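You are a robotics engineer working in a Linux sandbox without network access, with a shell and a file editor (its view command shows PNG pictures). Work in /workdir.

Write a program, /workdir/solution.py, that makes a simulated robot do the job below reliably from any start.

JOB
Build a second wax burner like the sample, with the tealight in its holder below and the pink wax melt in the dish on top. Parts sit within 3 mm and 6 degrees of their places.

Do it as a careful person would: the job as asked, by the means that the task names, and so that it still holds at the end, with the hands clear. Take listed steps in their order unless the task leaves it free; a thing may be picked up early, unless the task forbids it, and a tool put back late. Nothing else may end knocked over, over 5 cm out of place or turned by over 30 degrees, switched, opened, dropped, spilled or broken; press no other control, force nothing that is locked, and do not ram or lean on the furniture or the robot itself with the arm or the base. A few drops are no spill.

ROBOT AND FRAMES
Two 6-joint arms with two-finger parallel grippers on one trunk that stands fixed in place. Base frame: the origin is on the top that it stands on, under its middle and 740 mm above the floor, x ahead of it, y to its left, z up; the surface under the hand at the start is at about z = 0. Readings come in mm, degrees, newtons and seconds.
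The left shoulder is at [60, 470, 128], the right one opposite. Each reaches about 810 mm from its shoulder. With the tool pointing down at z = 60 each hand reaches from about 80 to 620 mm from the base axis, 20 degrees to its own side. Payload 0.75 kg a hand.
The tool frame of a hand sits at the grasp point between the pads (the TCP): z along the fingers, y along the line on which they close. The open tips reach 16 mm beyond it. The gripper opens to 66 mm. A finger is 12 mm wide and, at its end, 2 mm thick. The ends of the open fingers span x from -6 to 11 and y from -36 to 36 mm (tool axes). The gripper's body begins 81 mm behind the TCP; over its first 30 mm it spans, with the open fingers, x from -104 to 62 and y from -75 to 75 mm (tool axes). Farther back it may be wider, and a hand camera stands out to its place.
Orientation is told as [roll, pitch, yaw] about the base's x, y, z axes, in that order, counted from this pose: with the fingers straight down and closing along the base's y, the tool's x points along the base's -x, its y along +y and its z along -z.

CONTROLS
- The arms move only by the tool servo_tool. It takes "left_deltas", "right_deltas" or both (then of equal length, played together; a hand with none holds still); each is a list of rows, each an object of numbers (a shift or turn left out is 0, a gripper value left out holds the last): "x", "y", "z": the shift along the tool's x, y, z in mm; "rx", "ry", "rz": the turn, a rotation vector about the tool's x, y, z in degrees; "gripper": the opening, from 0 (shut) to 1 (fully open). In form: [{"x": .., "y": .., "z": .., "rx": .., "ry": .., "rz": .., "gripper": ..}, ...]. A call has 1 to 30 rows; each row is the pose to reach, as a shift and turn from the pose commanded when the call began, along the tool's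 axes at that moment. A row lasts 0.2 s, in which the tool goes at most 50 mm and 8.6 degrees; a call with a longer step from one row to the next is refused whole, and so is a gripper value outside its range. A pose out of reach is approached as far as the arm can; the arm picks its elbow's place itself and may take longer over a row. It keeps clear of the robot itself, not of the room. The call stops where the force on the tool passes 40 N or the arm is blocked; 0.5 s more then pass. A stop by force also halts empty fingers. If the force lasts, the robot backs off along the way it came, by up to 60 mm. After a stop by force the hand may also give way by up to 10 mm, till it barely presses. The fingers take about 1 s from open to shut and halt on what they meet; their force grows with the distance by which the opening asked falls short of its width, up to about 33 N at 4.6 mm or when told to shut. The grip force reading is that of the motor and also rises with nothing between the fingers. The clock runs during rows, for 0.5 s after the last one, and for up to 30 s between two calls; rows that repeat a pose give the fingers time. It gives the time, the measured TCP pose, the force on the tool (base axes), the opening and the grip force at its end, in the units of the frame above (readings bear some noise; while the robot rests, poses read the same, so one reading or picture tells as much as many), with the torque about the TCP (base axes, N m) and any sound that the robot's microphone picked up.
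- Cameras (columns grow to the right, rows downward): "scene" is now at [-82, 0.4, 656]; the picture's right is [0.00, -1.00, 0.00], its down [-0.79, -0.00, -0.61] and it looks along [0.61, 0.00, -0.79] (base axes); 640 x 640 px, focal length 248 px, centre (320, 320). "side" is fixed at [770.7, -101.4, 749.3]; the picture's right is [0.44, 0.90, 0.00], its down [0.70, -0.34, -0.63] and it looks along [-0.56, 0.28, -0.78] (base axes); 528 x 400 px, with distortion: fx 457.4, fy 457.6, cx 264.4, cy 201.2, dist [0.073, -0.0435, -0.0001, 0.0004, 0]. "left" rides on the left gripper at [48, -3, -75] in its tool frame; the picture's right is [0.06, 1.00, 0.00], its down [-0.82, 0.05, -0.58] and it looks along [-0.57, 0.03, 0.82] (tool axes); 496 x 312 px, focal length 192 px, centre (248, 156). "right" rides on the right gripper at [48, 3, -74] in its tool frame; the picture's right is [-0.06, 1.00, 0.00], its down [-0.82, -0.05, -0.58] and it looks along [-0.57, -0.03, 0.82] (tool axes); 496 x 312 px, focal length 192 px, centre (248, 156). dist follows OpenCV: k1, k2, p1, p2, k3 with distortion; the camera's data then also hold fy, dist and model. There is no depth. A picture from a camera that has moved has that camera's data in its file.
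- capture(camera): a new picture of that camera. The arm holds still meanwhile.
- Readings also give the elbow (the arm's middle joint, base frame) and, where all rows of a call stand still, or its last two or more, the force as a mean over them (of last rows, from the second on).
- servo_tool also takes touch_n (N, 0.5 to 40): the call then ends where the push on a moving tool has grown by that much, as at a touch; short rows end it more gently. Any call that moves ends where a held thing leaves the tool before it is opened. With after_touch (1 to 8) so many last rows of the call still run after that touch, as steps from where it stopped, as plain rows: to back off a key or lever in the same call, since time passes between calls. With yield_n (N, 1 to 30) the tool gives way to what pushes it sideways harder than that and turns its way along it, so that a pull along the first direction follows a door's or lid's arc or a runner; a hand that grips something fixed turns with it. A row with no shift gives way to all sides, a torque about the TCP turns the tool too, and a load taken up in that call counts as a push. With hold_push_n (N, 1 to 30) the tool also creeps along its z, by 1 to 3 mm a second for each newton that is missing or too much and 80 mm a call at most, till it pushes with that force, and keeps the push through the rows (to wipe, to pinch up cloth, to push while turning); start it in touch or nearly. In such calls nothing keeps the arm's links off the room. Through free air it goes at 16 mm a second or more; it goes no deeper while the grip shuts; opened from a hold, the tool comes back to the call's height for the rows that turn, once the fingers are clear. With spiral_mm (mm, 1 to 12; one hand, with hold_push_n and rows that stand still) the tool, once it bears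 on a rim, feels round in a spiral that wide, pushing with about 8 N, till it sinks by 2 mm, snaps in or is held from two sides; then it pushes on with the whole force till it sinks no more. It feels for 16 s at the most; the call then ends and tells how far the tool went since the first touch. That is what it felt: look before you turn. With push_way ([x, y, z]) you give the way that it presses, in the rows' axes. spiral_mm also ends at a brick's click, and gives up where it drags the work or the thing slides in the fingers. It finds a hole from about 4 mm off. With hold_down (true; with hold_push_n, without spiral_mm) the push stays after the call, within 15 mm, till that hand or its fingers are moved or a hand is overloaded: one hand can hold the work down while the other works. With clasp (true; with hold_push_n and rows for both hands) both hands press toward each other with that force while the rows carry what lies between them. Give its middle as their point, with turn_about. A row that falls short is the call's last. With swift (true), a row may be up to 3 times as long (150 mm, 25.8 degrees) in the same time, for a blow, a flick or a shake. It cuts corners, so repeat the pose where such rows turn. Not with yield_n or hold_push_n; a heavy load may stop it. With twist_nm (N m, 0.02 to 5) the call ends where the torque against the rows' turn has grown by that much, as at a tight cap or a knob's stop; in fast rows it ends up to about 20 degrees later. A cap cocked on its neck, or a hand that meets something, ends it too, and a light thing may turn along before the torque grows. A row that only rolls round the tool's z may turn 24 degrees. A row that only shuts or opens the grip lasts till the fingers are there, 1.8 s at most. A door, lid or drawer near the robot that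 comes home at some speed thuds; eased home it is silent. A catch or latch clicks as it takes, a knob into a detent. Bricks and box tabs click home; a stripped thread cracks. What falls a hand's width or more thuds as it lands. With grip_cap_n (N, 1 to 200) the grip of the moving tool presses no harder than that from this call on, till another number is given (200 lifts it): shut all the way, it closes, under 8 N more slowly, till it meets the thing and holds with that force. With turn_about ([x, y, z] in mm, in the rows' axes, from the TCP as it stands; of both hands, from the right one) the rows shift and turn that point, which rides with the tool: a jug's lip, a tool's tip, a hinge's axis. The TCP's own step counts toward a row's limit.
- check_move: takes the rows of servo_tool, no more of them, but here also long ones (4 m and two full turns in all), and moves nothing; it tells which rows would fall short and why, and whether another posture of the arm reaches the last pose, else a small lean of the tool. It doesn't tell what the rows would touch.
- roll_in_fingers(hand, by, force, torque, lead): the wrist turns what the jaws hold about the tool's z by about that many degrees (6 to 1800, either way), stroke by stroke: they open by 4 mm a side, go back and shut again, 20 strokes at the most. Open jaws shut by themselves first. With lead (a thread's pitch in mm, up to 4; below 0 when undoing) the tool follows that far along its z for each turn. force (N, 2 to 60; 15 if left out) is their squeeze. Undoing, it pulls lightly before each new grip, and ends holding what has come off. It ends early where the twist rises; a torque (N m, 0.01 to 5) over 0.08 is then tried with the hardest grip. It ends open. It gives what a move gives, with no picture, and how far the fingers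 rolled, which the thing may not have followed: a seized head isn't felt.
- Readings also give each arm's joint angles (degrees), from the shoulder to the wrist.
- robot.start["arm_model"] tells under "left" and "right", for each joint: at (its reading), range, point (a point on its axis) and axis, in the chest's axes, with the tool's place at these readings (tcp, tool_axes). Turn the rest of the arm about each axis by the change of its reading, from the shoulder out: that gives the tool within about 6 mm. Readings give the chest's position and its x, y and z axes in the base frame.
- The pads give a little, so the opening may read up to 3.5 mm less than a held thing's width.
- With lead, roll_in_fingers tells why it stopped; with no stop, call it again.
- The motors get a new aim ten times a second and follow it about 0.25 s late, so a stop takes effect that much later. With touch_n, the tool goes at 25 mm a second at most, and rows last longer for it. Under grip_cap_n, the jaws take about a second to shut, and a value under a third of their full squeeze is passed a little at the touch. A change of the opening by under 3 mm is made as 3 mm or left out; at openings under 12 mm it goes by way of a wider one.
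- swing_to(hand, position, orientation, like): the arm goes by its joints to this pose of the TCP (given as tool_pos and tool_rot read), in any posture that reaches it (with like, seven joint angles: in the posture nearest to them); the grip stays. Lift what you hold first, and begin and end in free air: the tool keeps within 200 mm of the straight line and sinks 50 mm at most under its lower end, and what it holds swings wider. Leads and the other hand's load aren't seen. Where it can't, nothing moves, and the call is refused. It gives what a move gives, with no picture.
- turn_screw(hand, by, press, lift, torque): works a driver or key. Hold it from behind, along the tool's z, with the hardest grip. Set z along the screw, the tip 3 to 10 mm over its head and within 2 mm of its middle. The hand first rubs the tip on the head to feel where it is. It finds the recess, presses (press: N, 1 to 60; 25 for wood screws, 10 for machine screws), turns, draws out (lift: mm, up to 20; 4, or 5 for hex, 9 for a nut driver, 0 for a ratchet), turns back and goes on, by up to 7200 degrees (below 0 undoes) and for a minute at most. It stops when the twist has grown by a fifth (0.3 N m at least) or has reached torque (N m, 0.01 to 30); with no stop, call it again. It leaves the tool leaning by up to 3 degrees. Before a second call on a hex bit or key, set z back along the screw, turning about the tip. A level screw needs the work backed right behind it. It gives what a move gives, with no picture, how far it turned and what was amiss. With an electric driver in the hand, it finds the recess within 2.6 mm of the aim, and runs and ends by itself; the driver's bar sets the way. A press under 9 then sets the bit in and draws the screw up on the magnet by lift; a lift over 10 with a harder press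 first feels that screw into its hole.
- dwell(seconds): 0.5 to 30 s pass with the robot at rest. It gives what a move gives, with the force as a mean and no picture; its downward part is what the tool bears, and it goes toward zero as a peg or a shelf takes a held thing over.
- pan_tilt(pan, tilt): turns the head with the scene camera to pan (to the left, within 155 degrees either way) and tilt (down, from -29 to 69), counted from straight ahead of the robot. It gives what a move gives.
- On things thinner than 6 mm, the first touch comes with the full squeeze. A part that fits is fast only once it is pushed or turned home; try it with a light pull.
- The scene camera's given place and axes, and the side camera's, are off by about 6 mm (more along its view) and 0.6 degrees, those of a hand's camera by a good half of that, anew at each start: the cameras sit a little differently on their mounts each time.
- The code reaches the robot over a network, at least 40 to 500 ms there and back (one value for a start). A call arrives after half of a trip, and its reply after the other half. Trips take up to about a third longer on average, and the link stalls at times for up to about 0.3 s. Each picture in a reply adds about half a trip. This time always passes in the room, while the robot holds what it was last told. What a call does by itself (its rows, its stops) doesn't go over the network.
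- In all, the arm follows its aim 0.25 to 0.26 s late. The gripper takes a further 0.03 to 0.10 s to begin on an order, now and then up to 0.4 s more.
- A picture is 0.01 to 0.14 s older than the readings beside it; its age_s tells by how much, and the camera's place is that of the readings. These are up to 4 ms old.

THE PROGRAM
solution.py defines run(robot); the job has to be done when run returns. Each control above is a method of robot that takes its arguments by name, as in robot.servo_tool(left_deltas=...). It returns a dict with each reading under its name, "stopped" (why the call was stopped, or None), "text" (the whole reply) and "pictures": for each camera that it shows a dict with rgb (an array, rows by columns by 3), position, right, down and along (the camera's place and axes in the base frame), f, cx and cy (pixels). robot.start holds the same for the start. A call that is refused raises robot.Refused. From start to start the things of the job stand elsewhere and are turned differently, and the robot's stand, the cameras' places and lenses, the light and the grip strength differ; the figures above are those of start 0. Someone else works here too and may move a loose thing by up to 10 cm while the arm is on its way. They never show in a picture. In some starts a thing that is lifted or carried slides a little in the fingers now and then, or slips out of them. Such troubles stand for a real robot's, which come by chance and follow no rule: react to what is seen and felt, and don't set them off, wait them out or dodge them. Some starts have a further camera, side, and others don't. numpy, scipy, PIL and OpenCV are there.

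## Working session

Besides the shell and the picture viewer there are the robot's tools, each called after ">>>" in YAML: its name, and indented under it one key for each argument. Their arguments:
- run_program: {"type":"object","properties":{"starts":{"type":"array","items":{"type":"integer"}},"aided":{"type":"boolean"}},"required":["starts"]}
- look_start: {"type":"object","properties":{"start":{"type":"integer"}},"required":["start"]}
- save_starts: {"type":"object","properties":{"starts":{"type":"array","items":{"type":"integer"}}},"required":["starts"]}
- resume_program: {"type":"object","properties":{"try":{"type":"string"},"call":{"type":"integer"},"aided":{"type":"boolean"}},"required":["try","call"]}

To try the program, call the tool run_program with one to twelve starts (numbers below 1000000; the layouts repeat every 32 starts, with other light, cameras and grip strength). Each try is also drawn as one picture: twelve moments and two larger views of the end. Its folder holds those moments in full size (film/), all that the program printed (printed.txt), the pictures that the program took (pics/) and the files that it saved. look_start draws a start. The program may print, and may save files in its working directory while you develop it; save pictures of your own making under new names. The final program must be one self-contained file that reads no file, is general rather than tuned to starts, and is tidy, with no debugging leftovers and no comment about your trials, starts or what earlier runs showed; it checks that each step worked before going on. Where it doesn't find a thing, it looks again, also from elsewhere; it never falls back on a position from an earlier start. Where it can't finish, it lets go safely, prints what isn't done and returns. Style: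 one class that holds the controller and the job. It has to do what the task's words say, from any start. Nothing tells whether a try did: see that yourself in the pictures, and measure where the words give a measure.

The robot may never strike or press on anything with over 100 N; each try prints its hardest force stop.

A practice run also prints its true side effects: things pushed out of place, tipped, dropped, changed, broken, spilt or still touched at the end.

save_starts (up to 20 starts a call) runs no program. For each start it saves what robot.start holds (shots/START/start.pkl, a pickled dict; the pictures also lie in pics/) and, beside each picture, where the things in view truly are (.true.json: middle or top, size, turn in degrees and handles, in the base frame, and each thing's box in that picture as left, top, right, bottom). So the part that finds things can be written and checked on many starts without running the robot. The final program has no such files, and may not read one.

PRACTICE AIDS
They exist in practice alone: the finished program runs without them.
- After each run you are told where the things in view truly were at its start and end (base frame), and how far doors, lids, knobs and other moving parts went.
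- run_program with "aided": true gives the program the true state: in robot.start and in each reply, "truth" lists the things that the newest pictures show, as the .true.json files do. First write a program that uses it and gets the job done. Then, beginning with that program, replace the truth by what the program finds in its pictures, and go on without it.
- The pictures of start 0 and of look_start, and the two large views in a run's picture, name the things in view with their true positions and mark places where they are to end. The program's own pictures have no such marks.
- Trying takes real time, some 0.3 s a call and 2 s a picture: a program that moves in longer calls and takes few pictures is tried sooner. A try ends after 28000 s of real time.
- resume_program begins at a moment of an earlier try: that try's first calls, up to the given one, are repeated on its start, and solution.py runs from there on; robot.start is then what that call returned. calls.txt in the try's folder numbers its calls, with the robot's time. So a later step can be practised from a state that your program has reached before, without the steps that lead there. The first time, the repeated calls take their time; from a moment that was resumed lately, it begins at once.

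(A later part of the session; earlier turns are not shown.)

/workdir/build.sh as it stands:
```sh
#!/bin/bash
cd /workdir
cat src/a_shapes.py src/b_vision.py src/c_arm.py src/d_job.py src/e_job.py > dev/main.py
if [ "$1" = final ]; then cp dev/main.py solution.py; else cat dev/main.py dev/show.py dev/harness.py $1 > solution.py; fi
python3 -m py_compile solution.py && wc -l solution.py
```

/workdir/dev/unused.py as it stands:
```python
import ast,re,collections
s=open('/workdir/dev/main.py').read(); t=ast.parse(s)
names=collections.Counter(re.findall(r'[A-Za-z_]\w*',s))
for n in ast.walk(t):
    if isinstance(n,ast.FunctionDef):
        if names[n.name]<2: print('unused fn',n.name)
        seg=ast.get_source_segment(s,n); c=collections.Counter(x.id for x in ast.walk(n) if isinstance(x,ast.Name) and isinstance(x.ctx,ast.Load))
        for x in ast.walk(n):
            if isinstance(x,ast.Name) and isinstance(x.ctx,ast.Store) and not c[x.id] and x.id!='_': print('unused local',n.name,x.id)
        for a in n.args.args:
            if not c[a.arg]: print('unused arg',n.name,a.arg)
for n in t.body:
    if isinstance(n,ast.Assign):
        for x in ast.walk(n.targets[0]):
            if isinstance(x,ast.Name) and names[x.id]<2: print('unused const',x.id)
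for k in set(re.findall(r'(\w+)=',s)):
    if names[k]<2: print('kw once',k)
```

```bash
cd /workdir && cat src/b_vision.py
```

```text
# ---------------------------------------------------------------- pictures

def camera_pose(picture):
    pose = frame(picture['position'])
    axes = np.array([picture['right'], picture['down'], picture['along']]).T
    pose[:3, :3] = Rotation.from_matrix(axes).as_matrix()
    return pose


def make_view(picture, tool, mount, doubt, width=None, cast=None):
    """A picture with the pose of what carries the camera and the covariance of that pose.
    For a hand's camera, width is the opening, and the fingers are masked."""
    rgb = np.array(picture['rgb'], np.float32)
    view = Record(rgb=rgb, f=picture['f'], centre=np.array([picture['cx'], picture['cy']]) - 0.5,
                  tool=tool, mount=mount, doubt=doubt, width=width, cast=cast, tints=None,
                  masked=np.ones(rgb.shape[:2], np.uint8))
    view.masked[3:-3, 3:-3] = 0
    for side in (-1, 1) if width is not None else ():
        corners = finger_outline(width, side)
        corners = np.vstack([corners[:4], corners[3:] + [0, 120 * side, 0], corners[4:]])
        polygon = [project(view, carry(tool, corners))[0].round().astype(np.int32)]
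        cv2.fillPoly(view.masked, polygon, 2)
        cv2.polylines(view.masked, polygon, True, 2, 5)
    return view


def eye_of(view):
    return (view.tool @ view.mount)[:3, 3]


def pose_in(view, body):
    return view.tool @ body.pose if body.held else body.pose


def project(view, points):
    """Pixels of the points, and the points in the camera's frame."""
    local = carry(inverse(view.tool @ view.mount), points)
    return local[..., :2] / np.maximum(local[..., 2:], 5) * view.f + view.centre, local


def sample(image, pixels, outside=0, method=cv2.INTER_LINEAR):
    grid = np.clip(pixels, -99, 9999).astype(np.float32).reshape(len(pixels), -1, 2)
    values = cv2.remap(image, grid, None, method, borderValue=outside)
    return values.reshape(pixels.shape[:-1] + image.shape[2:])


def in_sight(view, points):
    """Whether the points lie in the picture and not behind a finger."""
    pixels, local = project(view, points)
    masked = sample(view.masked, pixels, 1, cv2.INTER_NEAREST)
    clear = masked == 0
    if view.width is not None:
        held = carry(inverse(view.tool), points)
        clear |= (masked == 2) & (np.abs(held[..., 1]) < view.width / 2 + 2) & (held[..., 2] < 10)
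    return clear & (local[..., 2] > 20)


def hues(view, cast=(0, 0)):
    """How much more red and blue than green each pixel has, and how light it is."""
    smooth = cv2.GaussianBlur(view.rgb, (0, 0), 0.6)
    red, green, blue = np.log(smooth + 10).transpose(2, 0, 1)
    return red - green - cast[0], blue - green - cast[1], smooth.max(2)


def colour_cast(view):
    """How far a camera shifts red and blue, judged by the table's hue."""
    red, blue, light = hues(view)
    table = (np.abs(red - 0.17) < 0.13) & (np.abs(blue + 0.33) < 0.2) & (light > 130)
    if table.sum() < 2000:
        return 0, 0
    return np.median(red[table]) - 0.17, np.median(blue[table]) + 0.3


def tints(view):
    """For each colour, how well each pixel fits it."""
    if view.tints is None:
        red, blue, light = hues(view, view.cast or colour_cast(view))
        brass = ramp(blue, -0.52, -0.75) * ramp(red + 0.45 * blue, 0.15, 0.05) * ramp(light, 35, 60)
        view.tints = {
            'table': ramp(np.abs(red - 0.17), 0.16, 0.1) * ramp(np.abs(blue + 0.3), 0.2, 0.12),
            'teal': ramp(red, -0.1, -0.22) * ramp(light, 30, 60),
            'pink': ramp(red, 0.12, 0.25) * ramp(blue, -0.03, 0.08) * ramp(light, 60, 110),
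            'gold': ramp(blue, -0.36, -0.55) * ramp(red, 0.5, 0.4) * ramp(light, 70, 110),
            'brass': cv2.morphologyEx(brass, cv2.MORPH_CLOSE, np.ones((7, 7))),
            'wood': ramp(red, 0.2, 0.29) * ramp(blue, 0.05, -0.03) * ramp(blue, -0.6, -0.45),
            'white': (ramp(blue, -0.25, -0.15) * ramp(red, -0.17, -0.08) * ramp(red, 0.24, 0.16)
                      * ramp(light, 70, 110))}
    return view.tints


def visible_edges(view, bodies, screens):
    """The bodies' edge samples that neither they nor the screens hide, and whose each is."""
    eye = eye_of(view)
    rows, owners = [], []
    for index, body in enumerate(bodies):
        pose = pose_in(view, body)
        own = outline(body.shape, carry(inverse(pose), eye))
        own[:, :9] = (own[:, :9].reshape(-1, 3) @ pose[:3, :3].T).reshape(-1, 9)
        own[:, :3] += pose[:3, 3]
        rows.append(own)
        owners += [index] * len(own)
    rows, owners = np.vstack(rows), np.array(owners)
    keep = in_sight(view, rows[:, :3])
    keep &= (rows[:, 6:9] * unit(eye - rows[:, :3])).sum(1) > rows[:, 12]
    rows, owners = rows[keep], owners[keep]
    for index, body in enumerate([*bodies, *screens]):
        margin = np.where(owners == index, -0.4, 1.2)
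        keep = ~hidden(body.shape, pose_in(view, body), rows[:, :3], eye, margin)
        rows, owners = rows[keep], owners[keep]
    return rows, owners


def edge_motion(view, bodies, rows, owners):
    """Pixels and normals of edge samples, and how far each moves along its normal as
    the camera is nudged (first six columns) and the bodies are nudged and swell (seven each)."""
    points = rows[:, :3]
    pixels, local = project(view, points)
    along = unit(project(view, points + 0.1 * rows[:, 3:6])[0] - pixels)
    normals = along[:, ::-1] * [1, -1]
    outward = ((project(view, points + 0.1 * rows[:, 6:9])[0] - pixels) * normals).sum(1) / 0.1
    normals *= np.sign(outward)[:, None]
    pull = np.c_[normals, -(normals * local[:, :2]).sum(1) / local[:, 2]] * view.f / local[:, 2:]
    pull = pull @ (view.tool @ view.mount)[:3, :3].T
    motion = np.zeros((len(rows), 6 + 7 * len(bodies)))
    for index, body in enumerate(bodies):
        own = owners == index
        twist = np.radians(np.cross(points[own] - pose_in(view, body)[:3, 3], pull[own]))
        axes = view.tool[:3, :3] if body.held else np.eye(3)
        motion[own, 7 * index + 6:7 * index + 13] = np.c_[pull[own] @ axes, twist @ axes,
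                                                          np.abs(outward[own])]
        if not body.held:
            twist = np.radians(np.cross(points[own] - view.tool[:3, 3], pull[own]))
            motion[own, :6] = -np.c_[pull[own], twist]
    return pixels, normals, motion


def edge_candidates(view, pixels, normals, cues, reach):
    """Offsets and strengths of the steps in colour across each edge sample."""
    offsets = np.arange(-reach - 1.25, reach + 1.3, 0.5)
    lines = pixels[:, None] + normals[:, None] * offsets[:, None]
    colours = sample(view.rgb, lines, method=cv2.INTER_CUBIC)
    steps = colours[:, :-3] - colours[:, 3:]
    slope = np.where(cues.any(1)[:, None], (steps * cues[:, None]).sum(2), length(steps) - 4)
    before, peak, after = slope[:, :-2], slope[:, 1:-1], slope[:, 2:]
    between = 0.25 * (before - after) / np.minimum(before - 2 * peak + after, -1e-3)
    strength = np.maximum(peak - 4, 0) / (np.abs(peak) + 20) * (peak >= before) * (peak > after)
    masked = sample(view.masked, lines, 1, cv2.INTER_NEAREST)[:, 2:-3]
    strength *= (masked == 0) | (masked == masked[:, masked.shape[1] // 2, None])
    return offsets[2:-3] + 0.25 + np.clip(between, -0.25, 0.25), strength


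def joint_doubt(view, bodies, sway):
    """The covariance of all that is fitted. Sway is the doubt about x, y and turn
    that the built-in bodies share."""
    spreads = np.zeros((len(bodies), 7))
    for own, body in zip(spreads, bodies):
        own[5:] = (0, 0.1) if body.held else (body.shape.spin, body.shape.swell)
        own[:6] += 0 if body.spread is None else body.spread
    doubt = np.diag(np.r_[np.zeros(6), spreads.ravel()] ** 2 + 1e-6)
    doubt[:6, :6] += view.doubt
    shared = np.zeros((len(doubt), 3))
    built = [index for index, body in enumerate(bodies) if body.built]
    for index in built:
        x, y = np.radians((bodies[index].pose - bodies[built[0]].pose)[:2, 3])
        shared[7 * index + np.array([6, 7, 11])] = [[1, 0, -y], [0, 1, x], [0, 0, 1]]
    return doubt + (shared * sway) @ (shared * sway).T


def fit(view, bodies, screens=(), breadth=0.8, sway=(1, 1, 0.7)):
    """Moves copies of the view and the bodies, within their doubt, till the bodies' edges
    lie on the picture's. Each body gets the count of its visible samples (seen) and the
    share of them that met an edge (match). What is held keeps the swell that it had."""
    start, starts = view.tool, [body.pose for body in bodies]
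    view, bodies = copy(view), [copy(body) for body in bodies]
    prior = joint_doubt(view, bodies, sway)
    stiffness = np.linalg.inv(prior)
    state, information = np.zeros(len(prior)), stiffness
    swells = np.array([body.swell * body.held for body in bodies])
    for stage in breadth * np.array([1, 0.4, 0.16, 0.06, 0.02]):
        rows, owners = visible_edges(view, bodies, screens)
        met = np.zeros(len(rows), bool)
        if not len(rows):
            break
        rows[:, :3] += rows[:, 6:9] * (swells + state[12::7])[owners, None]
        pixels, normals, motion = edge_motion(view, bodies, rows, owners)
        blur = np.minimum(stage * np.sqrt(((motion @ prior) * motion).sum(1)), 14)
        offsets, strength = edge_candidates(view, pixels, normals, rows[:, 9:12],
                                            np.ceil(2.5 * blur.max() + 2))
        step = np.zeros(len(state))
        for share in (1, 0.8, 0.63, 0.5):
            variance = (share * blur) ** 2 + 0.7
            apart = offsets - (motion @ step)[:, None]
            votes = strength * np.exp(-apart ** 2 / (2 * variance[:, None]))
            total = votes.sum(1) + 1e-9
            weighted = motion.T * total / (total + 0.08) / variance
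            information = weighted @ motion + stiffness
            step = np.linalg.solve(
                information, weighted @ ((votes * offsets).sum(1) / total) - stiffness @ state)
        met = (strength * (np.abs(apart) < 1.1)).max(1) > 0.1
        state += step
        view.tool = nudge(start, state[:6])
        for body, pose, own in zip(bodies, starts, state[6:].reshape(-1, 7)):
            body.pose = nudge(pose, own[:6])
            body.swell = body.swell if body.held else own[6]
    view.doubt = np.linalg.inv(information)[:6, :6]
    view.hits, view.samples = met.sum(), len(met)
    for index, body in enumerate(bodies):
        body.seen = (owners == index).sum()
        body.match = met[owners == index].sum() / max(body.seen, 1)
    return view, bodies


def best_fit(view, bodies, screens):
    """The best of several fits that begin at different places and search more or less widely."""
    best = fit(view, bodies, screens)
    still = np.zeros(6)
    tries = [(still, 0.3, 1, 0), (still, 2.5, 1, 0), (still, 0.8, 5, 0)]
    tries += [(1.2 * side * step, 0.5, 1, 0) for step in np.linalg.cholesky(view.doubt).T
              for side in (-1, 1) if length(step[:3]) + 3 * length(step[3:]) > 2]
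    if any(body.shape.spin and body.seen for body in best[1]):
        tries += [(still, 0.5, 1, spin) for spin in (1.1, -1.1)]
    for step, breadth, sway, spin in tries:
        start, spun = copy(view), [copy(body) for body in bodies]
        start.tool = nudge(view.tool, step)
        for body in spun:
            body.pose = body.pose @ frame(turn=UP * spin * body.shape.spin)
        other = fit(start, spun, screens, breadth, sway)
        if other[0].hits > 1.015 * best[0].hits + 3:
            best = other
    return best


def mount_error(picture, mount, width):
    """How far a hand's camera sits from its given place, by the outline of the fingers."""
    view = make_view(picture, mount, np.eye(4), np.diag(np.square([3.5, 3, 4.5, 0.3, 0.3, 0.3])))
    view.rgb = np.maximum(view.rgb, 50)
    return gap(mount, best_fit(view, [thing('fingers', fingers(width), np.eye(4))], [])[0].tool)


def ground_grid(corner, size, cell, height):
    x, y = np.meshgrid(*(c + np.arange(0, s, cell) for c, s in zip(corner, size)), indexing='ij')
    return np.stack([x, y, np.full_like(x, height)], -1)


def board_guesses(view):
    """Poses of the board that would explain the large teal patches of a view."""
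    cell = 3.0
    grid = ground_grid((-300, -800), (1200, 1600), cell, BOARD_TOP)
    teal = (sample(tints(view)['teal'], project(view, grid)[0]) > 0.5) & in_sight(view, grid)
    teal = cv2.morphologyEx(teal.astype(np.uint8), cv2.MORPH_OPEN, np.ones((3, 3)))
    count, labels = cv2.connectedComponents(cv2.dilate(teal, np.ones((9, 9))))
    for label in range(1, count):
        points = grid[(labels == label) & (teal > 0)][:, :2].astype(np.float32)
        if len(points) * cell ** 2 > 20000:
            centre, size, yaw = cv2.minAreaRect(points)
            yaw += 90 * (size[1] > size[0])
            spare = (2 * BOARD_HALF[0] - max(size)) / 2
            for flip, shift in product((0, 180), (0, spare, -spare) if abs(spare) > 10 else (0,)):
                yield frame((*centre, 0), (0, 0, yaw + flip)) @ frame((shift, 0, 0))


def blobs(view, form, count):
    """Points where a patch of the shape's colour and size shows, the likeliest first.
    The holder may glare and show little colour, so for it a round outline counts as well."""
    cell = 2.0
    grid = ground_grid((-560, -360), (1060, 720), cell, form.height + BOARD_TOP / 2)
    shown = in_sight(view, grid).astype(np.float32)
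    colour = sample(tints(view)[form.tint], project(view, grid)[0]) * shown
    span = np.arange(-(form.radius + 12) // cell, (form.radius + 12) // cell + 1) * cell
    span -= span.mean()
    radius = np.hypot(span[:, None], span)

    def mean_over(inner, outer):
        kernel = ((radius >= inner) & (radius <= outer)).astype(np.float32)
        area = np.maximum(cv2.filter2D(shown, -1, kernel), 0.7 * kernel.sum())
        return cv2.filter2D(colour, -1, kernel) / area

    response = (mean_over(*form.face) + mean_over(0.75 * form.radius, form.radius)
                - 1.2 * mean_over(form.radius + 4, form.radius + 11))
    if form is HOLDER:
        colours = cv2.GaussianBlur(sample(view.rgb, project(view, grid)[0]), (0, 0), 0.7)
        down, across = np.gradient(colours, axis=(0, 1))
        slant = shown * ((across + 1j * down) ** 2).sum(2) / ((across ** 2 + down ** 2).sum(2) + 60)
        rim = np.exp(2j * np.arctan2(span[:, None], span)) * (abs(radius - form.radius + 1) < cell)
        rim /= np.abs(rim).sum()
        roundness = cv2.filter2D(slant.real, -1, rim.real) + cv2.filter2D(slant.imag, -1, rim.imag)
        response += np.maximum(roundness - 0.2, 0)
    for _ in range(count):
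        best = np.unravel_index(response.argmax(), response.shape)
        if response[best] < 0.25:
            return
        yield grid[best]
        response[length(grid - grid[best]) < form.radius] = 0


def rods(view, known):
    """Middles and turns of a leg that would explain the brass which known bodies do not:
    for each of the largest patches, standing, and the likeliest for several tilts."""
    eye, brass = eye_of(view), tints(view)['brass'] * (view.masked == 0)
    rows, columns = np.nonzero(brass > 0.25)
    rays = np.c_[(np.c_[columns, rows] - view.centre) / view.f, np.ones(len(rows))]
    rays = rays @ (view.tool @ view.mount)[:3, :3].T
    feet = eye + rays * eye[2] / np.maximum(-rays[:, 2:], 0.05)
    far = length(feet - eye)
    free = (np.abs(feet[:, :2]) < BOARD_HALF + [160, 320]).all(1) & (far < 2 * eye[2])
    for body in known:
        if body.shape.tint in ('brass', 'gold'):
            free &= ~hidden(body.shape, pose_in(view, body), feet, eye, 0.012 * eye[2])
    brass[rows[~free], columns[~free]] = 0
    labels = cv2.connectedComponents((brass > 0.25).astype(np.uint8))[1][rows, columns]
    sizes = np.bincount(labels, free, 1)
    for label in np.argsort(-sizes)[:min((sizes > 12).sum(), 4)]:
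        patch = np.flatnonzero(labels == label)
        top = feet[patch[far[patch] >= np.quantile(far[patch], 0.85)]].mean(0)
        top = eye + (top - eye) * (1 - (BOARD_TOP + LEG.height) / eye[2])
        yield top - UP * LEG.height / 2, frame()
        for tilt in (45, 65, 78, 90, 102, 115, 135):
            turns = np.array([tipped(tilt, bearing) for bearing in range(0, 180, 5)])
            height = 20 + 50 * abs(turns[0, 2, 2])
            middles = eye + (feet[patch[::len(patch) // 300 + 1]] - eye) * (1 - height / eye[2])
            marks = turns[:, None, :3, 2] * np.arange(-63, 64, 6)[:, None]
            pixels = project(view, middles[:, None, None] + marks)[0]
            response = sample(brass, pixels) @ np.r_[-1, -1, np.ones(18), -1, -1]
            spot, turn = np.unravel_index(response.argmax(), response.shape)
            if response[spot, turn] > 6:
                for shift in (0, 8, -8) if tilt == 90 else (0,):
                    yield middles[spot] + shift * turns[turn, :3, 2], turns[turn]


def colour_share(view, body, screens):
    """How much of a body's top, or of a leg's shaft, has the body's colour where in sight.
    Metal mirrors other things, so less will do for it."""
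    form, pose = body.shape, pose_in(view, body)
    if form is LEG:
        marks = np.outer(np.arange(14, 92, 2), UP)
    else:
        radii = np.linspace(*form.face, 5)[1:]
        marks = np.vstack([spokes(16) * radius + UP * form.height for radius in radii])
    points = carry(pose, marks)
    shown = in_sight(view, points)
    for screen in screens:
        shown &= ~hidden(screen.shape, pose_in(view, screen), points, eye_of(view), 1)
    colour = sample(tints(view)[form.tint], project(view, points)[0])
    share = (colour * shown).sum() / max(shown.sum(), 20)
    return min(share * {'brass': 2, 'gold': 3}.get(form.tint, 1), 1)


def slide_of(view, leg):
    """How far a held leg has slid toward its foot, judged by where its brass ends."""
    slides = np.arange(60.0, -1, -1)
    axis = carry(pose_in(view, leg), np.outer(LEG.height + 2 - slides, UP))
    points = axis[:, None] + np.outer((-2, 0, 2), view.tool[:3, 1])
    brass = sample(tints(view)['brass'], project(view, points)[0]).mean(1)
    return slides[np.cumsum(np.where(in_sight(view, axis), brass, 1) - 0.3).argmax()]


def bare(view, spot, radius):
    """Whether a view shows nothing but table and board round a spot."""
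    points = spot + np.vstack([spokes(24) * r for r in np.linspace(5, radius, 8)])
    ground = np.maximum(tints(view)['table'], tints(view)['teal'])
    return sample(ground, project(view, points)[0]).mean() > 0.85
```

```bash
cd /workdir && rm -rf src_v4 && cp -r src src_v4 && ./build.sh final && (cd dev && python3 unused.py) ; awk 'length>100' solution.py; grep -nE "truth|open\(|pickle|start ?[0-9]|imwrite|sleep" solution.py; md5sum solution.py
```

```text
1755 solution.py
unused fn __init__
kw once touch_n
kw once indexing
kw once borderValue
kw once grip_cap_n
kw once rcond
cb290a9bdde9375f11a425bf143029ff  solution.py
```

>>> run_program:
  starts: [100,101,102,103,104,105,106,107,108,109,110,111]
  aided: false

```text
start 100: the program ran to its end; ended at 348 s after 216 calls; force stops 0; side effects: none; picture: runs/022_start100/film.png
truly, at the start (base frame, mm): burner base middle [369.0, 185.0, 18.0], turned 87.0 degrees; brass leg middle [448.0, 293.0, 65.0], turned 87.0 degrees; brass leg middle [398.0, 295.0, 65.0], turned 87.0 degrees; brass leg middle [348.0, 298.0, 65.0], turned 87.0 degrees; tealight holder middle [466.0, 122.0, 18.0], turned 87.0 degrees; white tealight middle [518.0, 27.0, 17.0], turned 77.0 degrees; burner ring middle [365.0, 43.0, 23.0], turned 87.0 degrees; melt dish middle [300.0, -134.0, 18.0], turned 76.0 degrees; pink wax melt middle [245.0, 23.0, 9.0], turned -97.0 degrees; purple t-shirt middle [335.0, -502.0, 33.0], its own corners (two of the hem, then the upper outer ends) [[361.0, -458.0, 35.0], [370.0, -481.0, 1.0], [328.0, -542.0, 1.0], [310.0, -385.0, 11.0]], the middle of its top edge [272.0, -495.0, 2.0], 18% lying open; sample burner middle [379.0, 412.0, 70.0], turned 87.0 degrees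; teal kit board middle [407.0, 183.0, 15.0], turned 87.0 degrees
truly, at the end (base frame, mm): burner base middle [369.0, 184.0, 18.0], turned 87.0 degrees; brass leg middle [393.0, 220.0, 67.0], turned 56.0 degrees; brass leg middle [389.0, 147.0, 67.0], turned 71.0 degrees; brass leg middle [328.0, 187.0, 67.0], turned 73.0 degrees; tealight holder middle [370.0, 185.0, 31.0], turned 87.0 degrees; white tealight middle [370.0, 185.0, 38.0], turned 105.0 degrees; burner ring middle [369.0, 185.0, 112.0], turned 87.0 degrees; melt dish middle [369.0, 185.0, 118.0], turned 76.0 degrees; pink wax melt middle [368.0, 185.0, 118.0], turned -64.0 degrees; sample burner middle [379.0, 412.0, 70.0], turned 87.0 degrees; purple t-shirt middle [335.0, -502.0, 33.0], its own corners (two of the hem, then the upper outer ends) [[361.0, -458.0, 35.0], [370.0, -481.0, 1.0], [328.0, -542.0, 1.0], [310.0, -385.0, 11.0]], the middle of its top edge [272.0, -495.0, 2.0], 18% lying open; teal kit board middle [407.0, 183.0, 15.0], turned 87.0 degrees; red tape gun middle [196.0, 729.0, 29.0], turned 100.0 degrees
Trouble: the melt is not where it was
The burner is built.

start 101: the program ran to its end; ended at 426 s after 272 calls; force stops 0; side effects: none; picture: runs/022_start101/film.png
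truly, at the start (base frame, mm): burner base middle [359.0, 241.0, 18.0], turned 84.0 degrees; brass leg middle [444.0, 344.0, 65.0], turned 84.0 degrees; brass leg middle [394.0, 350.0, 65.0], turned 84.0 degrees; brass leg middle [345.0, 355.0, 65.0], turned 84.0 degrees; tealight holder middle [453.0, 173.0, 18.0], turned 84.0 degrees; white tealight middle [420.0, -84.0, 16.0], turned -126.0 degrees; burner ring middle [347.0, 100.0, 23.0], turned 84.0 degrees; melt dish middle [256.0, 4.0, 20.0], turned 78.0 degrees; pink wax melt middle [492.0, 44.0, 15.0], turned -177.0 degrees; purple t-shirt middle [335.0, -502.0, 33.0], its own corners (two of the hem, then the upper outer ends) [[361.0, -458.0, 35.0], [370.0, -481.0, 1.0], [328.0, -542.0, 1.0], [310.0, -385.0, 11.0]], the middle of its top edge [272.0, -495.0, 2.0], 18% lying open; sample burner middle [382.0, 468.0, 70.0], turned 84.0 degrees; teal kit board middle [397.0, 237.0, 15.0], turned 84.0 degrees; red tape gun middle [196.0, 729.0, 29.0], turned 100.0 degrees
truly, at the end (base frame, mm): burner base middle [360.0, 241.0, 18.0], turned 84.0 degrees; brass leg middle [385.0, 275.0, 67.0], turned 98.0 degrees; brass leg middle [377.0, 202.0, 67.0], turned 68.0 degrees; brass leg middle [318.0, 245.0, 67.0], turned 69.0 degrees; tealight holder middle [359.0, 241.0, 31.0], turned 83.0 degrees; white tealight middle [358.0, 241.0, 38.0], turned -114.0 degrees; burner ring middle [360.0, 240.0, 112.0], turned 84.0 degrees; melt dish middle [360.0, 240.0, 118.0], turned 125.0 degrees; pink wax melt middle [359.0, 240.0, 118.0], turned -126.0 degrees; sample burner middle [382.0, 468.0, 70.0], turned 84.0 degrees; purple t-shirt middle [335.0, -502.0, 33.0], its own corners (two of the hem, then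 the upper outer ends) [[361.0, -458.0, 35.0], [370.0, -481.0, 1.0], [328.0, -542.0, 1.0], [310.0, -385.0, 11.0]], the middle of its top edge [272.0, -495.0, 2.0], 18% lying open; teal kit board middle [397.0, 237.0, 15.0], turned 84.0 degrees; red tape gun middle [196.0, 729.0, 29.0], turned 100.0 degrees
The burner is built.

start 102: the program ran to its end; ended at 458 s after 270 calls; force stops 0; side effects: none; picture: runs/022_start102/film.png
truly, at the start (base frame, mm): burner base middle [357.0, 162.0, 18.0], turned 89.0 degrees; brass leg middle [432.0, 273.0, 65.0], turned 89.0 degrees; brass leg middle [382.0, 274.0, 65.0], turned 89.0 degrees; brass leg middle [332.0, 274.0, 65.0], turned 89.0 degrees; tealight holder middle [485.0, 3.0, 18.0], turned 89.0 degrees; white tealight middle [246.0, -85.0, 12.0], turned -40.0 degrees; burner ring middle [358.0, 20.0, 23.0], turned 89.0 degrees; melt dish middle [492.0, -70.0, 22.0], turned 84.0 degrees; pink wax melt middle [407.0, -120.0, 18.0], turned 28.0 degrees; teal kit board middle [395.0, 161.0, 15.0], turned 89.0 degrees; sample burner middle [358.0, 390.0, 70.0], turned 89.0 degrees
truly, at the end (base frame, mm): burner base middle [357.0, 162.0, 18.0], turned 89.0 degrees; brass leg middle [378.0, 197.0, 67.0], turned 58.0 degrees; brass leg middle [377.0, 125.0, 67.0], turned 74.0 degrees; brass leg middle [315.0, 162.0, 67.0], turned 75.0 degrees; tealight holder middle [357.0, 163.0, 31.0], turned 88.0 degrees; white tealight middle [357.0, 163.0, 38.0], turned -57.0 degrees; burner ring middle [357.0, 161.0, 112.0], turned 89.0 degrees; melt dish middle [357.0, 161.0, 118.0], turned 83.0 degrees; pink wax melt middle [357.0, 162.0, 118.0], turned 29.0 degrees; sample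 burner middle [358.0, 390.0, 70.0], turned 89.0 degrees; purple t-shirt middle [334.0, -502.0, 33.0], its own corners (two of the hem, then the upper outer ends) [[361.0, -458.0, 35.0], [370.0, -481.0, 1.0], [328.0, -542.0, 1.0], [310.0, -385.0, 11.0]], the middle of its top edge [272.0, -495.0, 2.0], 18% lying open; teal kit board middle [395.0, 161.0, 15.0], turned 89.0 degrees; red tape gun middle [196.0, 729.0, 29.0], turned 100.0 degrees
The burner is built.

start 103: the program ran to its end; ended at 400 s after 236 calls; force stops 0; side effects: none; picture: runs/022_start103/film.png
truly, at the start (base frame, mm): burner base middle [206.0, 50.0, 18.0], turned -90.0 degrees; brass leg middle [133.0, -62.0, 65.0], turned -90.0 degrees; brass leg middle [183.0, -62.0, 65.0], turned -90.0 degrees; brass leg middle [233.0, -62.0, 65.0], turned -90.0 degrees; tealight holder middle [106.0, 108.0, 18.0], turned -90.0 degrees; white tealight middle [102.0, 190.0, 21.0], turned -90.0 degrees; burner ring middle [203.0, 192.0, 23.0], turned -90.0 degrees; melt dish middle [256.0, 347.0, 22.0], turned -16.0 degrees; pink wax melt middle [35.0, 204.0, 9.0], turned 159.0 degrees; red tape gun middle [354.0, -529.0, 29.0], turned -80.0 degrees; purple t-shirt middle [215.0, 702.0, 33.0], its own corners (two of the hem, then the upper outer ends) [[189.0, 658.0, 35.0], [180.0, 681.0, 1.0], [222.0, 742.0, 1.0], [240.0, 585.0, 11.0]], the middle of its top edge [278.0, 695.0, 2.0], 18% lying open; sample burner middle [208.0, -178.0, 70.0], turned -90.0 degrees; carton leaflet middle [619.0, -780.0, 133.0], turned -90.0 degrees
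truly, at the end (base frame, mm): burner base middle [206.0, 50.0, 18.0], turned -90.0 degrees; brass leg middle [186.0, 14.0, 67.0], turned -104.0 degrees; brass leg middle [186.0, 86.0, 67.0], turned -75.0 degrees; brass leg middle [248.0, 50.0, 67.0], turned 74.0 degrees; tealight holder middle [206.0, 50.0, 31.0], turned -60.0 degrees; white tealight middle [207.0, 50.0, 38.0], turned -133.0 degrees; burner ring middle [206.0, 50.0, 112.0], turned -90.0 degrees; melt dish middle [207.0, 50.0, 118.0], turned -61.0 degrees; pink wax melt middle [207.0, 51.0, 118.0], turned -90.0 degrees; red tape gun middle [354.0, -529.0, 29.0], turned -80.0 degrees; brown shipping carton left top flap middle [220.0, -660.0, 9.0], turned to 0.0 degrees (shut 90.0, open 0.0); purple t-shirt middle [215.0, 702.0, 33.0], its own corners (two of the hem, then the upper outer ends) [[189.0, 658.0, 35.0], [180.0, 681.0, 1.0], [222.0, 742.0, 1.0], [240.0, 585.0, 11.0]], the middle of its top edge [278.0, 695.0, 2.0], 18% lying open; brown shipping carton front top flap middle [224.0, -695.0, 2.0], turned to 0.0 degrees (shut 90.0, open 0.0); sample burner middle [208.0, -178.0, 70.0], turned -90.0 degrees
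truly, parts that move: brown shipping carton left top flap turns from 90 (shut) to 0 (open) degrees: 0 at the start, 0 to 0 on the way, 0 at the end; brown shipping carton front top flap turns from 90 (shut) to 0 (open) degrees: 0 at the start, 0 to 0 on the way, 0 at the end; brown shipping carton left wall turns from 90 (shut) to 0 (open) degrees: 2 at the start, 2 to 2 on the way, 2 at the end
Trouble: the dish lies otherwise than was thought
The burner is built.

start 104: the program ran to its end; ended at 416 s after 255 calls; force stops 0; side effects: none; picture: runs/022_start104/film.png
truly, at the start (base frame, mm): burner base middle [387.0, 193.0, 18.0], turned 84.0 degrees; brass leg middle [470.0, 297.0, 65.0], turned 84.0 degrees; brass leg middle [421.0, 302.0, 65.0], turned 84.0 degrees; brass leg middle [371.0, 307.0, 65.0], turned 84.0 degrees; tealight holder middle [480.0, 125.0, 18.0], turned 84.0 degrees; white tealight middle [279.0, -39.0, 16.0], turned -24.0 degrees; burner ring middle [376.0, 51.0, 23.0], turned 84.0 degrees; melt dish middle [521.0, -62.0, 18.0], turned 80.0 degrees; pink wax melt middle [347.0, -101.0, 18.0], turned -172.0 degrees; sample burner middle [407.0, 420.0, 70.0], turned 84.0 degrees; teal kit board middle [425.0, 189.0, 15.0], turned 84.0 degrees
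truly, at the end (base frame, mm): burner base middle [387.0, 192.0, 18.0], turned 84.0 degrees; brass leg middle [411.0, 227.0, 67.0], turned 98.0 degrees; brass leg middle [404.0, 154.0, 67.0], turned 69.0 degrees; brass leg middle [346.0, 197.0, 67.0], turned 55.0 degrees; tealight holder middle [387.0, 193.0, 31.0], turned 84.0 degrees; white tealight middle [386.0, 193.0, 38.0], turned -54.0 degrees; burner ring middle [387.0, 193.0, 112.0], turned 84.0 degrees; melt dish middle [387.0, 193.0, 118.0], turned -176.0 degrees; pink wax melt middle [386.0, 194.0, 118.0], turned -96.0 degrees; sample burner middle [407.0, 420.0, 70.0], turned 84.0 degrees; purple t-shirt middle [334.0, -502.0, 33.0], its own corners (two of the hem, then the upper outer ends) [[361.0, -458.0, 35.0], [370.0, -481.0, 1.0], [328.0, -542.0, 1.0], [310.0, -385.0, 11.0]], the middle of its top edge [272.0, -495.0, 2.0], 18% lying open; red tape gun middle [196.0, 729.0, 29.0], turned 100.0 degrees; teal kit board middle [425.0, 189.0, 15.0], turned 84.0 degrees
The burner is built.

start 105: the program ran to its end; ended at 460 s after 242 calls; force stops 0; side effects: none; picture: runs/022_start105/film.png
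truly, at the start (base frame, mm): burner base middle [343.0, 235.0, 18.0], turned 92.0 degrees; brass leg middle [412.0, 350.0, 65.0], turned 92.0 degrees; brass leg middle [362.0, 348.0, 65.0], turned 92.0 degrees; brass leg middle [312.0, 346.0, 65.0], turned 92.0 degrees; tealight holder middle [507.0, 32.0, 14.0], turned -115.0 degrees; white tealight middle [452.0, 99.0, 21.0], turned 92.0 degrees; burner ring middle [351.0, 93.0, 23.0], turned 92.0 degrees; melt dish middle [301.0, -26.0, 22.0], turned 156.0 degrees; pink wax melt middle [450.0, -70.0, 15.0], turned -167.0 degrees; purple t-shirt middle [335.0, -502.0, 33.0], its own corners (two of the hem, then the upper outer ends) [[361.0, -458.0, 35.0], [370.0, -481.0, 1.0], [328.0, -542.0, 1.0], [310.0, -385.0, 11.0]], the middle of its top edge [272.0, -495.0, 2.0], 18% lying open; teal kit board middle [381.0, 237.0, 15.0], turned 92.0 degrees; sample burner middle [334.0, 463.0, 70.0], turned 92.0 degrees
truly, at the end (base frame, mm): burner base middle [344.0, 235.0, 18.0], turned 92.0 degrees; brass leg middle [364.0, 272.0, 67.0], turned 46.0 degrees; brass leg middle [366.0, 200.0, 67.0], turned 77.0 degrees; brass leg middle [302.0, 234.0, 67.0], turned 78.0 degrees; tealight holder middle [343.0, 236.0, 31.0], turned -83.0 degrees; white tealight middle [343.0, 236.0, 38.0], turned 78.0 degrees; burner ring middle [344.0, 236.0, 112.0], turned 92.0 degrees; melt dish middle [344.0, 236.0, 118.0], turned 155.0 degrees; pink wax melt middle [343.0, 236.0, 118.0], turned 2.0 degrees; sample burner middle [334.0, 463.0, 70.0], turned 92.0 degrees; purple t-shirt middle [335.0, -502.0, 33.0], its own corners (two of the hem, then the upper outer ends) [[361.0, -458.0, 35.0], [370.0, -481.0, 1.0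], [328.0, -542.0, 1.0], [310.0, -385.0, 11.0]], the middle of its top edge [272.0, -495.0, 2.0], 18% lying open; teal kit board middle [381.0, 237.0, 15.0], turned 92.0 degrees; red tape gun middle [196.0, 729.0, 29.0], turned 100.0 degrees
The burner is built.

start 106: the program ran to its end; ended at 377 s after 248 calls; force stops 0; side effects: none; picture: runs/022_start106/film.png
truly, at the start (base frame, mm): burner base middle [395.0, 196.0, 18.0], turned 87.0 degrees; brass leg middle [473.0, 304.0, 65.0], turned 87.0 degrees; brass leg middle [423.0, 307.0, 65.0], turned 87.0 degrees; brass leg middle [373.0, 309.0, 65.0], turned 87.0 degrees; tealight holder middle [492.0, 133.0, 18.0], turned 87.0 degrees; white tealight middle [519.0, -10.0, 21.0], turned -162.0 degrees; burner ring middle [391.0, 54.0, 23.0], turned 87.0 degrees; melt dish middle [430.0, -82.0, 22.0], turned -71.0 degrees; pink wax melt middle [520.0, -80.0, 18.0], turned 18.0 degrees; sample burner middle [404.0, 424.0, 70.0], turned 87.0 degrees; teal kit board middle [433.0, 194.0, 15.0], turned 87.0 degrees
truly, at the end (base frame, mm): burner base middle [395.0, 196.0, 18.0], turned 87.0 degrees; brass leg middle [418.0, 231.0, 67.0], turned 101.0 degrees; brass leg middle [414.0, 158.0, 67.0], turned 72.0 degrees; brass leg middle [353.0, 198.0, 67.0], turned 72.0 degrees; tealight holder middle [396.0, 196.0, 31.0], turned 87.0 degrees; white tealight middle [395.0, 196.0, 38.0], turned -133.0 degrees; burner ring middle [395.0, 196.0, 112.0], turned 87.0 degrees; melt dish middle [394.0, 196.0, 118.0], turned -27.0 degrees; pink wax melt middle [393.0, 196.0, 118.0], turned 87.0 degrees; sample burner middle [404.0, 424.0, 70.0], turned 87.0 degrees; purple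 t-shirt middle [334.0, -502.0, 33.0], its own corners (two of the hem, then the upper outer ends) [[361.0, -458.0, 35.0], [370.0, -481.0, 1.0], [328.0, -542.0, 1.0], [310.0, -385.0, 11.0]], the middle of its top edge [272.0, -495.0, 2.0], 18% lying open; teal kit board middle [433.0, 194.0, 15.0], turned 87.0 degrees; red tape gun middle [196.0, 729.0, 29.0], turned 100.0 degrees
The burner is built.

start 107: the program ran to its end; ended at 389 s after 247 calls; force stops 0; side effects: none; picture: runs/022_start107/film.png
truly, at the start (base frame, mm): burner base middle [391.0, 237.0, 18.0], turned 89.0 degrees; brass leg middle [467.0, 347.0, 65.0], turned 89.0 degrees; brass leg middle [417.0, 349.0, 65.0], turned 89.0 degrees; brass leg middle [367.0, 350.0, 65.0], turned 89.0 degrees; tealight holder middle [517.0, 386.0, 18.0], turned -20.0 degrees; white tealight middle [502.0, -116.0, 12.0], turned 57.0 degrees; burner ring middle [391.0, 95.0, 23.0], turned 89.0 degrees; melt dish middle [420.0, -61.0, 22.0], turned 29.0 degrees; pink wax melt middle [253.0, -101.0, 9.0], turned 79.0 degrees; sample burner middle [394.0, 465.0, 70.0], turned 89.0 degrees; teal kit board middle [429.0, 236.0, 15.0], turned 89.0 degrees; red tape gun middle [196.0, 729.0, 29.0], turned 100.0 degrees
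truly, at the end (base frame, mm): burner base middle [391.0, 237.0, 18.0], turned 89.0 degrees; brass leg middle [413.0, 273.0, 67.0], turned 103.0 degrees; brass leg middle [412.0, 200.0, 67.0], turned 73.0 degrees; brass leg middle [349.0, 238.0, 67.0], turned 59.0 degrees; tealight holder middle [391.0, 238.0, 31.0], turned -50.0 degrees; white tealight middle [390.0, 238.0, 38.0], turned -144.0 degrees; burner ring middle [391.0, 237.0, 112.0], turned 89.0 degrees; melt dish middle [392.0, 237.0, 118.0], turned 59.0 degrees; pink wax melt middle [391.0, 238.0, 118.0], turned 118.0 degrees; sample burner middle [394.0, 465.0, 70.0], turned 89.0 degrees; purple t-shirt middle [335.0, -502.0, 33.0], its own corners (two of the hem, then the upper outer ends) [[361.0, -458.0, 35.0], [370.0, -481.0, 1.0], [328.0, -542.0, 1.0], [310.0, -385.0, 11.0]], the middle of its top edge [272.0, -495.0, 2.0], 18% lying open; teal kit board middle [429.0, 236.0, 15.0], turned 89.0 degrees; red tape gun middle [196.0, 729.0, 29.0], turned 100.0 degrees
Trouble: the tealight slipped out of the fingers
The burner is built.

start 108: the program ran to its end; ended at 439 s after 241 calls; force stops 0; side effects: none; picture: runs/022_start108/film.png
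truly, at the start (base frame, mm): burner base middle [378.0, 189.0, 18.0], turned 89.0 degrees; brass leg middle [453.0, 300.0, 65.0], turned 89.0 degrees; brass leg middle [403.0, 301.0, 65.0], turned 89.0 degrees; brass leg middle [353.0, 301.0, 65.0], turned 89.0 degrees; tealight holder middle [477.0, 129.0, 18.0], turned 89.0 degrees; white tealight middle [446.0, -126.0, 17.0], turned 147.0 degrees; burner ring middle [379.0, 47.0, 23.0], turned 89.0 degrees; melt dish middle [493.0, -31.0, 22.0], turned -158.0 degrees; pink wax melt middle [248.0, 3.0, 9.0], turned 6.0 degrees; purple t-shirt middle [335.0, -502.0, 33.0], its own corners (two of the hem, then the upper outer ends) [[361.0, -458.0, 35.0], [370.0, -481.0, 1.0], [328.0, -542.0, 1.0], [310.0, -385.0, 11.0]], the middle of its top edge [272.0, -495.0, 2.0], 18% lying open; sample burner middle [380.0, 417.0, 70.0], turned 89.0 degrees; teal kit board middle [416.0, 188.0, 15.0], turned 89.0 degrees
truly, at the end (base frame, mm): burner base middle [378.0, 189.0, 18.0], turned 89.0 degrees; brass leg middle [400.0, 225.0, 67.0], turned 43.0 degrees; brass leg middle [399.0, 152.0, 67.0], turned 74.0 degrees; brass leg middle [336.0, 189.0, 67.0], turned 74.0 degrees; tealight holder middle [378.0, 188.0, 31.0], turned 74.0 degrees; white tealight middle [378.0, 188.0, 38.0], turned -139.0 degrees; burner ring middle [378.0, 189.0, 112.0], turned 89.0 degrees; melt dish middle [378.0, 190.0, 118.0], turned -172.0 degrees; pink wax melt middle [377.0, 190.0, 118.0], turned 29.0 degrees; sample burner middle [380.0, 417.0, 70.0], turned 89.0 degrees; purple t-shirt middle [335.0, -502.0, 33.0], its own corners (two of the hem, then the upper outer ends) [[361.0, -458.0, 35.0], [370.0, -481.0, 1.0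], [328.0, -542.0, 1.0], [310.0, -385.0, 11.0]], the middle of its top edge [272.0, -495.0, 2.0], 18% lying open; red tape gun middle [196.0, 729.0, 29.0], turned 100.0 degrees; teal kit board middle [416.0, 188.0, 15.0], turned 89.0 degrees
Trouble: the tealight lies otherwise than was thought
Trouble: the tealight lies otherwise than was thought
The burner is built.

start 109: the program ran to its end; ended at 500 s after 293 calls; force stops 0; side effects: none; picture: runs/022_start109/film.png
truly, at the start (base frame, mm): burner base middle [379.0, 155.0, 18.0], turned 91.0 degrees; brass leg middle [449.0, 268.0, 65.0], turned 91.0 degrees; brass leg middle [399.0, 267.0, 65.0], turned 91.0 degrees; brass leg middle [349.0, 266.0, 65.0], turned 91.0 degrees; tealight holder middle [254.0, 316.0, 9.0], turned -44.0 degrees; white tealight middle [489.0, 38.0, 21.0], turned -75.0 degrees; burner ring middle [385.0, 13.0, 23.0], turned 91.0 degrees; melt dish middle [490.0, -140.0, 22.0], turned -144.0 degrees; pink wax melt middle [525.0, -50.0, 18.0], turned 86.0 degrees; sample burner middle [372.0, 383.0, 70.0], turned 91.0 degrees; teal kit board middle [417.0, 156.0, 15.0], turned 91.0 degrees
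truly, at the end (base frame, mm): burner base middle [378.0, 155.0, 18.0], turned 91.0 degrees; brass leg middle [399.0, 191.0, 67.0], turned 61.0 degrees; brass leg middle [400.0, 119.0, 67.0], turned 76.0 degrees; brass leg middle [337.0, 154.0, 67.0], turned 76.0 degrees; tealight holder middle [378.0, 155.0, 31.0], turned 30.0 degrees; white tealight middle [378.0, 155.0, 38.0], turned -92.0 degrees; burner ring middle [378.0, 155.0, 112.0], turned 91.0 degrees; melt dish middle [378.0, 155.0, 118.0], turned -65.0 degrees; pink wax melt middle [378.0, 155.0, 118.0], turned -178.0 degrees; sample burner middle [372.0, 383.0, 70.0], turned 91.0 degrees; purple t-shirt middle [335.0, -502.0, 33.0], its own corners (two of the hem, then the upper outer ends) [[361.0, -458.0, 35.0], [370.0, -481.0, 1.0], [328.0, -542.0, 1.0], [310.0, -385.0, 11.0]], the middle of its top edge [272.0, -495.0, 2.0], 18% lying open; red tape gun middle [196.0, 729.0, 29.0], turned 100.0 degrees; teal kit board middle [417.0, 156.0, 15.0], turned 91.0 degrees
The burner is built.

start 110: the program ran to its end; ended at 407 s after 262 calls; force stops 0; side effects: none; picture: runs/022_start110/film.png
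truly, at the start (base frame, mm): burner base middle [386.0, 190.0, 18.0], turned 84.0 degrees; brass leg middle [471.0, 293.0, 65.0], turned 84.0 degrees; brass leg middle [421.0, 299.0, 65.0], turned 84.0 degrees; brass leg middle [371.0, 304.0, 65.0], turned 84.0 degrees; tealight holder middle [507.0, -114.0, 15.0], turned 102.0 degrees; white tealight middle [498.0, 231.0, 21.0], turned 171.0 degrees; burner ring middle [374.0, 48.0, 23.0], turned 84.0 degrees; melt dish middle [508.0, 8.0, 22.0], turned -162.0 degrees; pink wax melt middle [246.0, -62.0, 9.0], turned 2.0 degrees; sample burner middle [409.0, 417.0, 70.0], turned 84.0 degrees; teal kit board middle [424.0, 186.0, 15.0], turned 84.0 degrees
truly, at the end (base frame, mm): burner base middle [387.0, 189.0, 18.0], turned 84.0 degrees; brass leg middle [412.0, 223.0, 67.0], turned 38.0 degrees; brass leg middle [403.0, 151.0, 67.0], turned 69.0 degrees; brass leg middle [345.0, 194.0, 67.0], turned 61.0 degrees; tealight holder middle [386.0, 189.0, 31.0], turned -166.0 degrees; white tealight middle [386.0, 189.0, 38.0], turned 154.0 degrees; burner ring middle [387.0, 189.0, 112.0], turned 83.0 degrees; melt dish middle [387.0, 188.0, 118.0], turned -118.0 degrees; pink wax melt middle [387.0, 189.0, 118.0], turned -6.0 degrees; sample burner middle [409.0, 417.0, 70.0], turned 84.0 degrees; purple t-shirt middle [334.0, -502.0, 33.0], its own corners (two of the hem, then the upper outer ends) [[361.0, -458.0, 35.0], [370.0, -481.0, 1.0], [328.0, -542.0, 1.0], [310.0, -385.0, 11.0]], the middle of its top edge [272.0, -495.0, 2.0], 18% lying open; red tape gun middle [196.0, 729.0, 29.0], turned 100.0 degrees; teal kit board middle [424.0, 186.0, 15.0], turned 84.0 degrees
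The burner is built.

start 111: the program ran to its end; ended at 451 s after 271 calls; force stops 0; side effects: none; picture: runs/022_start111/film.png
truly, at the start (base frame, mm): burner base middle [369.0, 185.0, 18.0], turned 86.0 degrees; brass leg middle [449.0, 292.0, 65.0], turned 86.0 degrees; brass leg middle [399.0, 295.0, 65.0], turned 86.0 degrees; brass leg middle [349.0, 298.0, 65.0], turned 86.0 degrees; tealight holder middle [475.0, -48.0, 18.0], turned 88.0 degrees; white tealight middle [468.0, -129.0, 18.0], turned -132.0 degrees; burner ring middle [363.0, 43.0, 23.0], turned 86.0 degrees; melt dish middle [247.0, 51.0, 13.0], turned 85.0 degrees; pink wax melt middle [346.0, -149.0, 9.0], turned -83.0 degrees; sample burner middle [381.0, 412.0, 70.0], turned 86.0 degrees; teal kit board middle [407.0, 182.0, 15.0], turned 86.0 degrees
truly, at the end (base frame, mm): burner base middle [369.0, 184.0, 18.0], turned 86.0 degrees; brass leg middle [392.0, 219.0, 67.0], turned 41.0 degrees; brass leg middle [387.0, 147.0, 67.0], turned 70.0 degrees; brass leg middle [327.0, 187.0, 67.0], turned 65.0 degrees; tealight holder middle [369.0, 184.0, 31.0], turned 133.0 degrees; white tealight middle [368.0, 184.0, 38.0], turned -128.0 degrees; burner ring middle [370.0, 184.0, 112.0], turned 86.0 degrees; melt dish middle [370.0, 184.0, 118.0], turned 100.0 degrees; pink wax melt middle [369.0, 185.0, 118.0], turned -63.0 degrees; sample burner middle [382.0, 412.0, 70.0], turned 86.0 degrees; purple t-shirt middle [335.0, -502.0, 33.0], its own corners (two of the hem, then the upper outer ends) [[361.0, -458.0, 35.0], [370.0, -481.0, 1.0], [328.0, -542.0, 1.0], [310.0, -385.0, 11.0]], the middle of its top edge [272.0, -495.0, 2.0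], 18% lying open; teal kit board middle [407.0, 182.0, 15.0], turned 86.0 degrees; red tape gun middle [196.0, 729.0, 29.0], turned 100.0 degrees
The burner is built.
```

View /workdir/runs/022_start107/film.png

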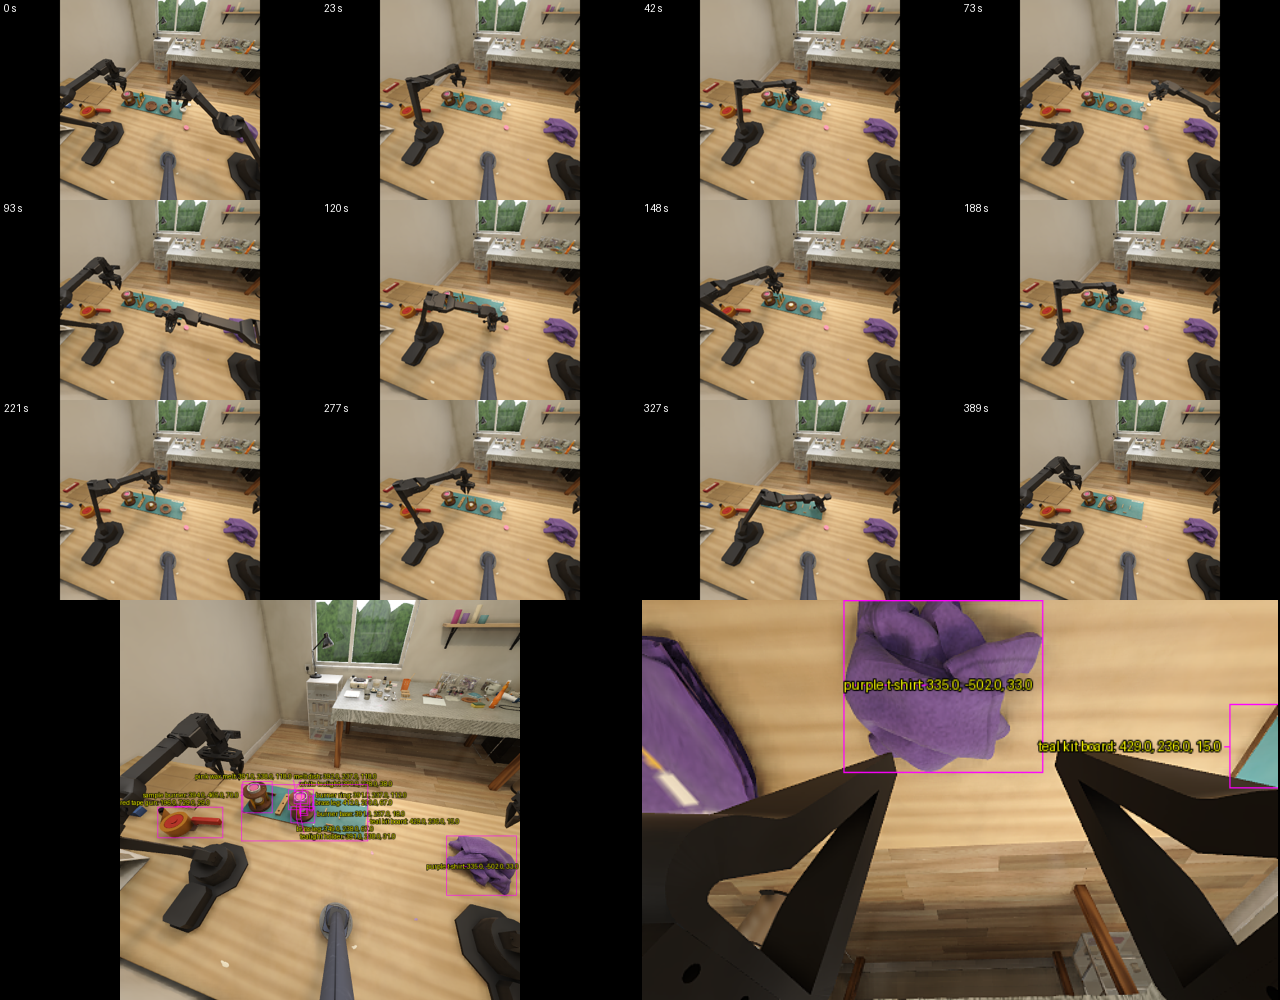

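```bash
cd /workdir && ls runs/022_start107 runs/022_start107/film && cat runs/022_start107/printed.txt && grep -iE "thud|sound|heard|click" runs/022_start*/calls.txt | head; head -5 runs/022_start107/calls.txt | cut -c1-200
```

```text
runs/022_start107:
calls.txt
film
film.png
pics
printed.txt
solution.py

runs/022_start107/film:
00_0s.png
01_23s.png
02_42s.png
03_73s.png
04_93s.png
05_120s.png
06_148s.png
07_188s.png
08_221s.png
09_277s.png
10_327s.png
11_389s.png
Trouble: the tealight slipped out of the fingers
The burner is built.
1 1.4 s servo_tool
2 3.0 s servo_tool
3 4.8 s servo_tool
4 10.6 s servo_tool
5 10.7 s capture
```

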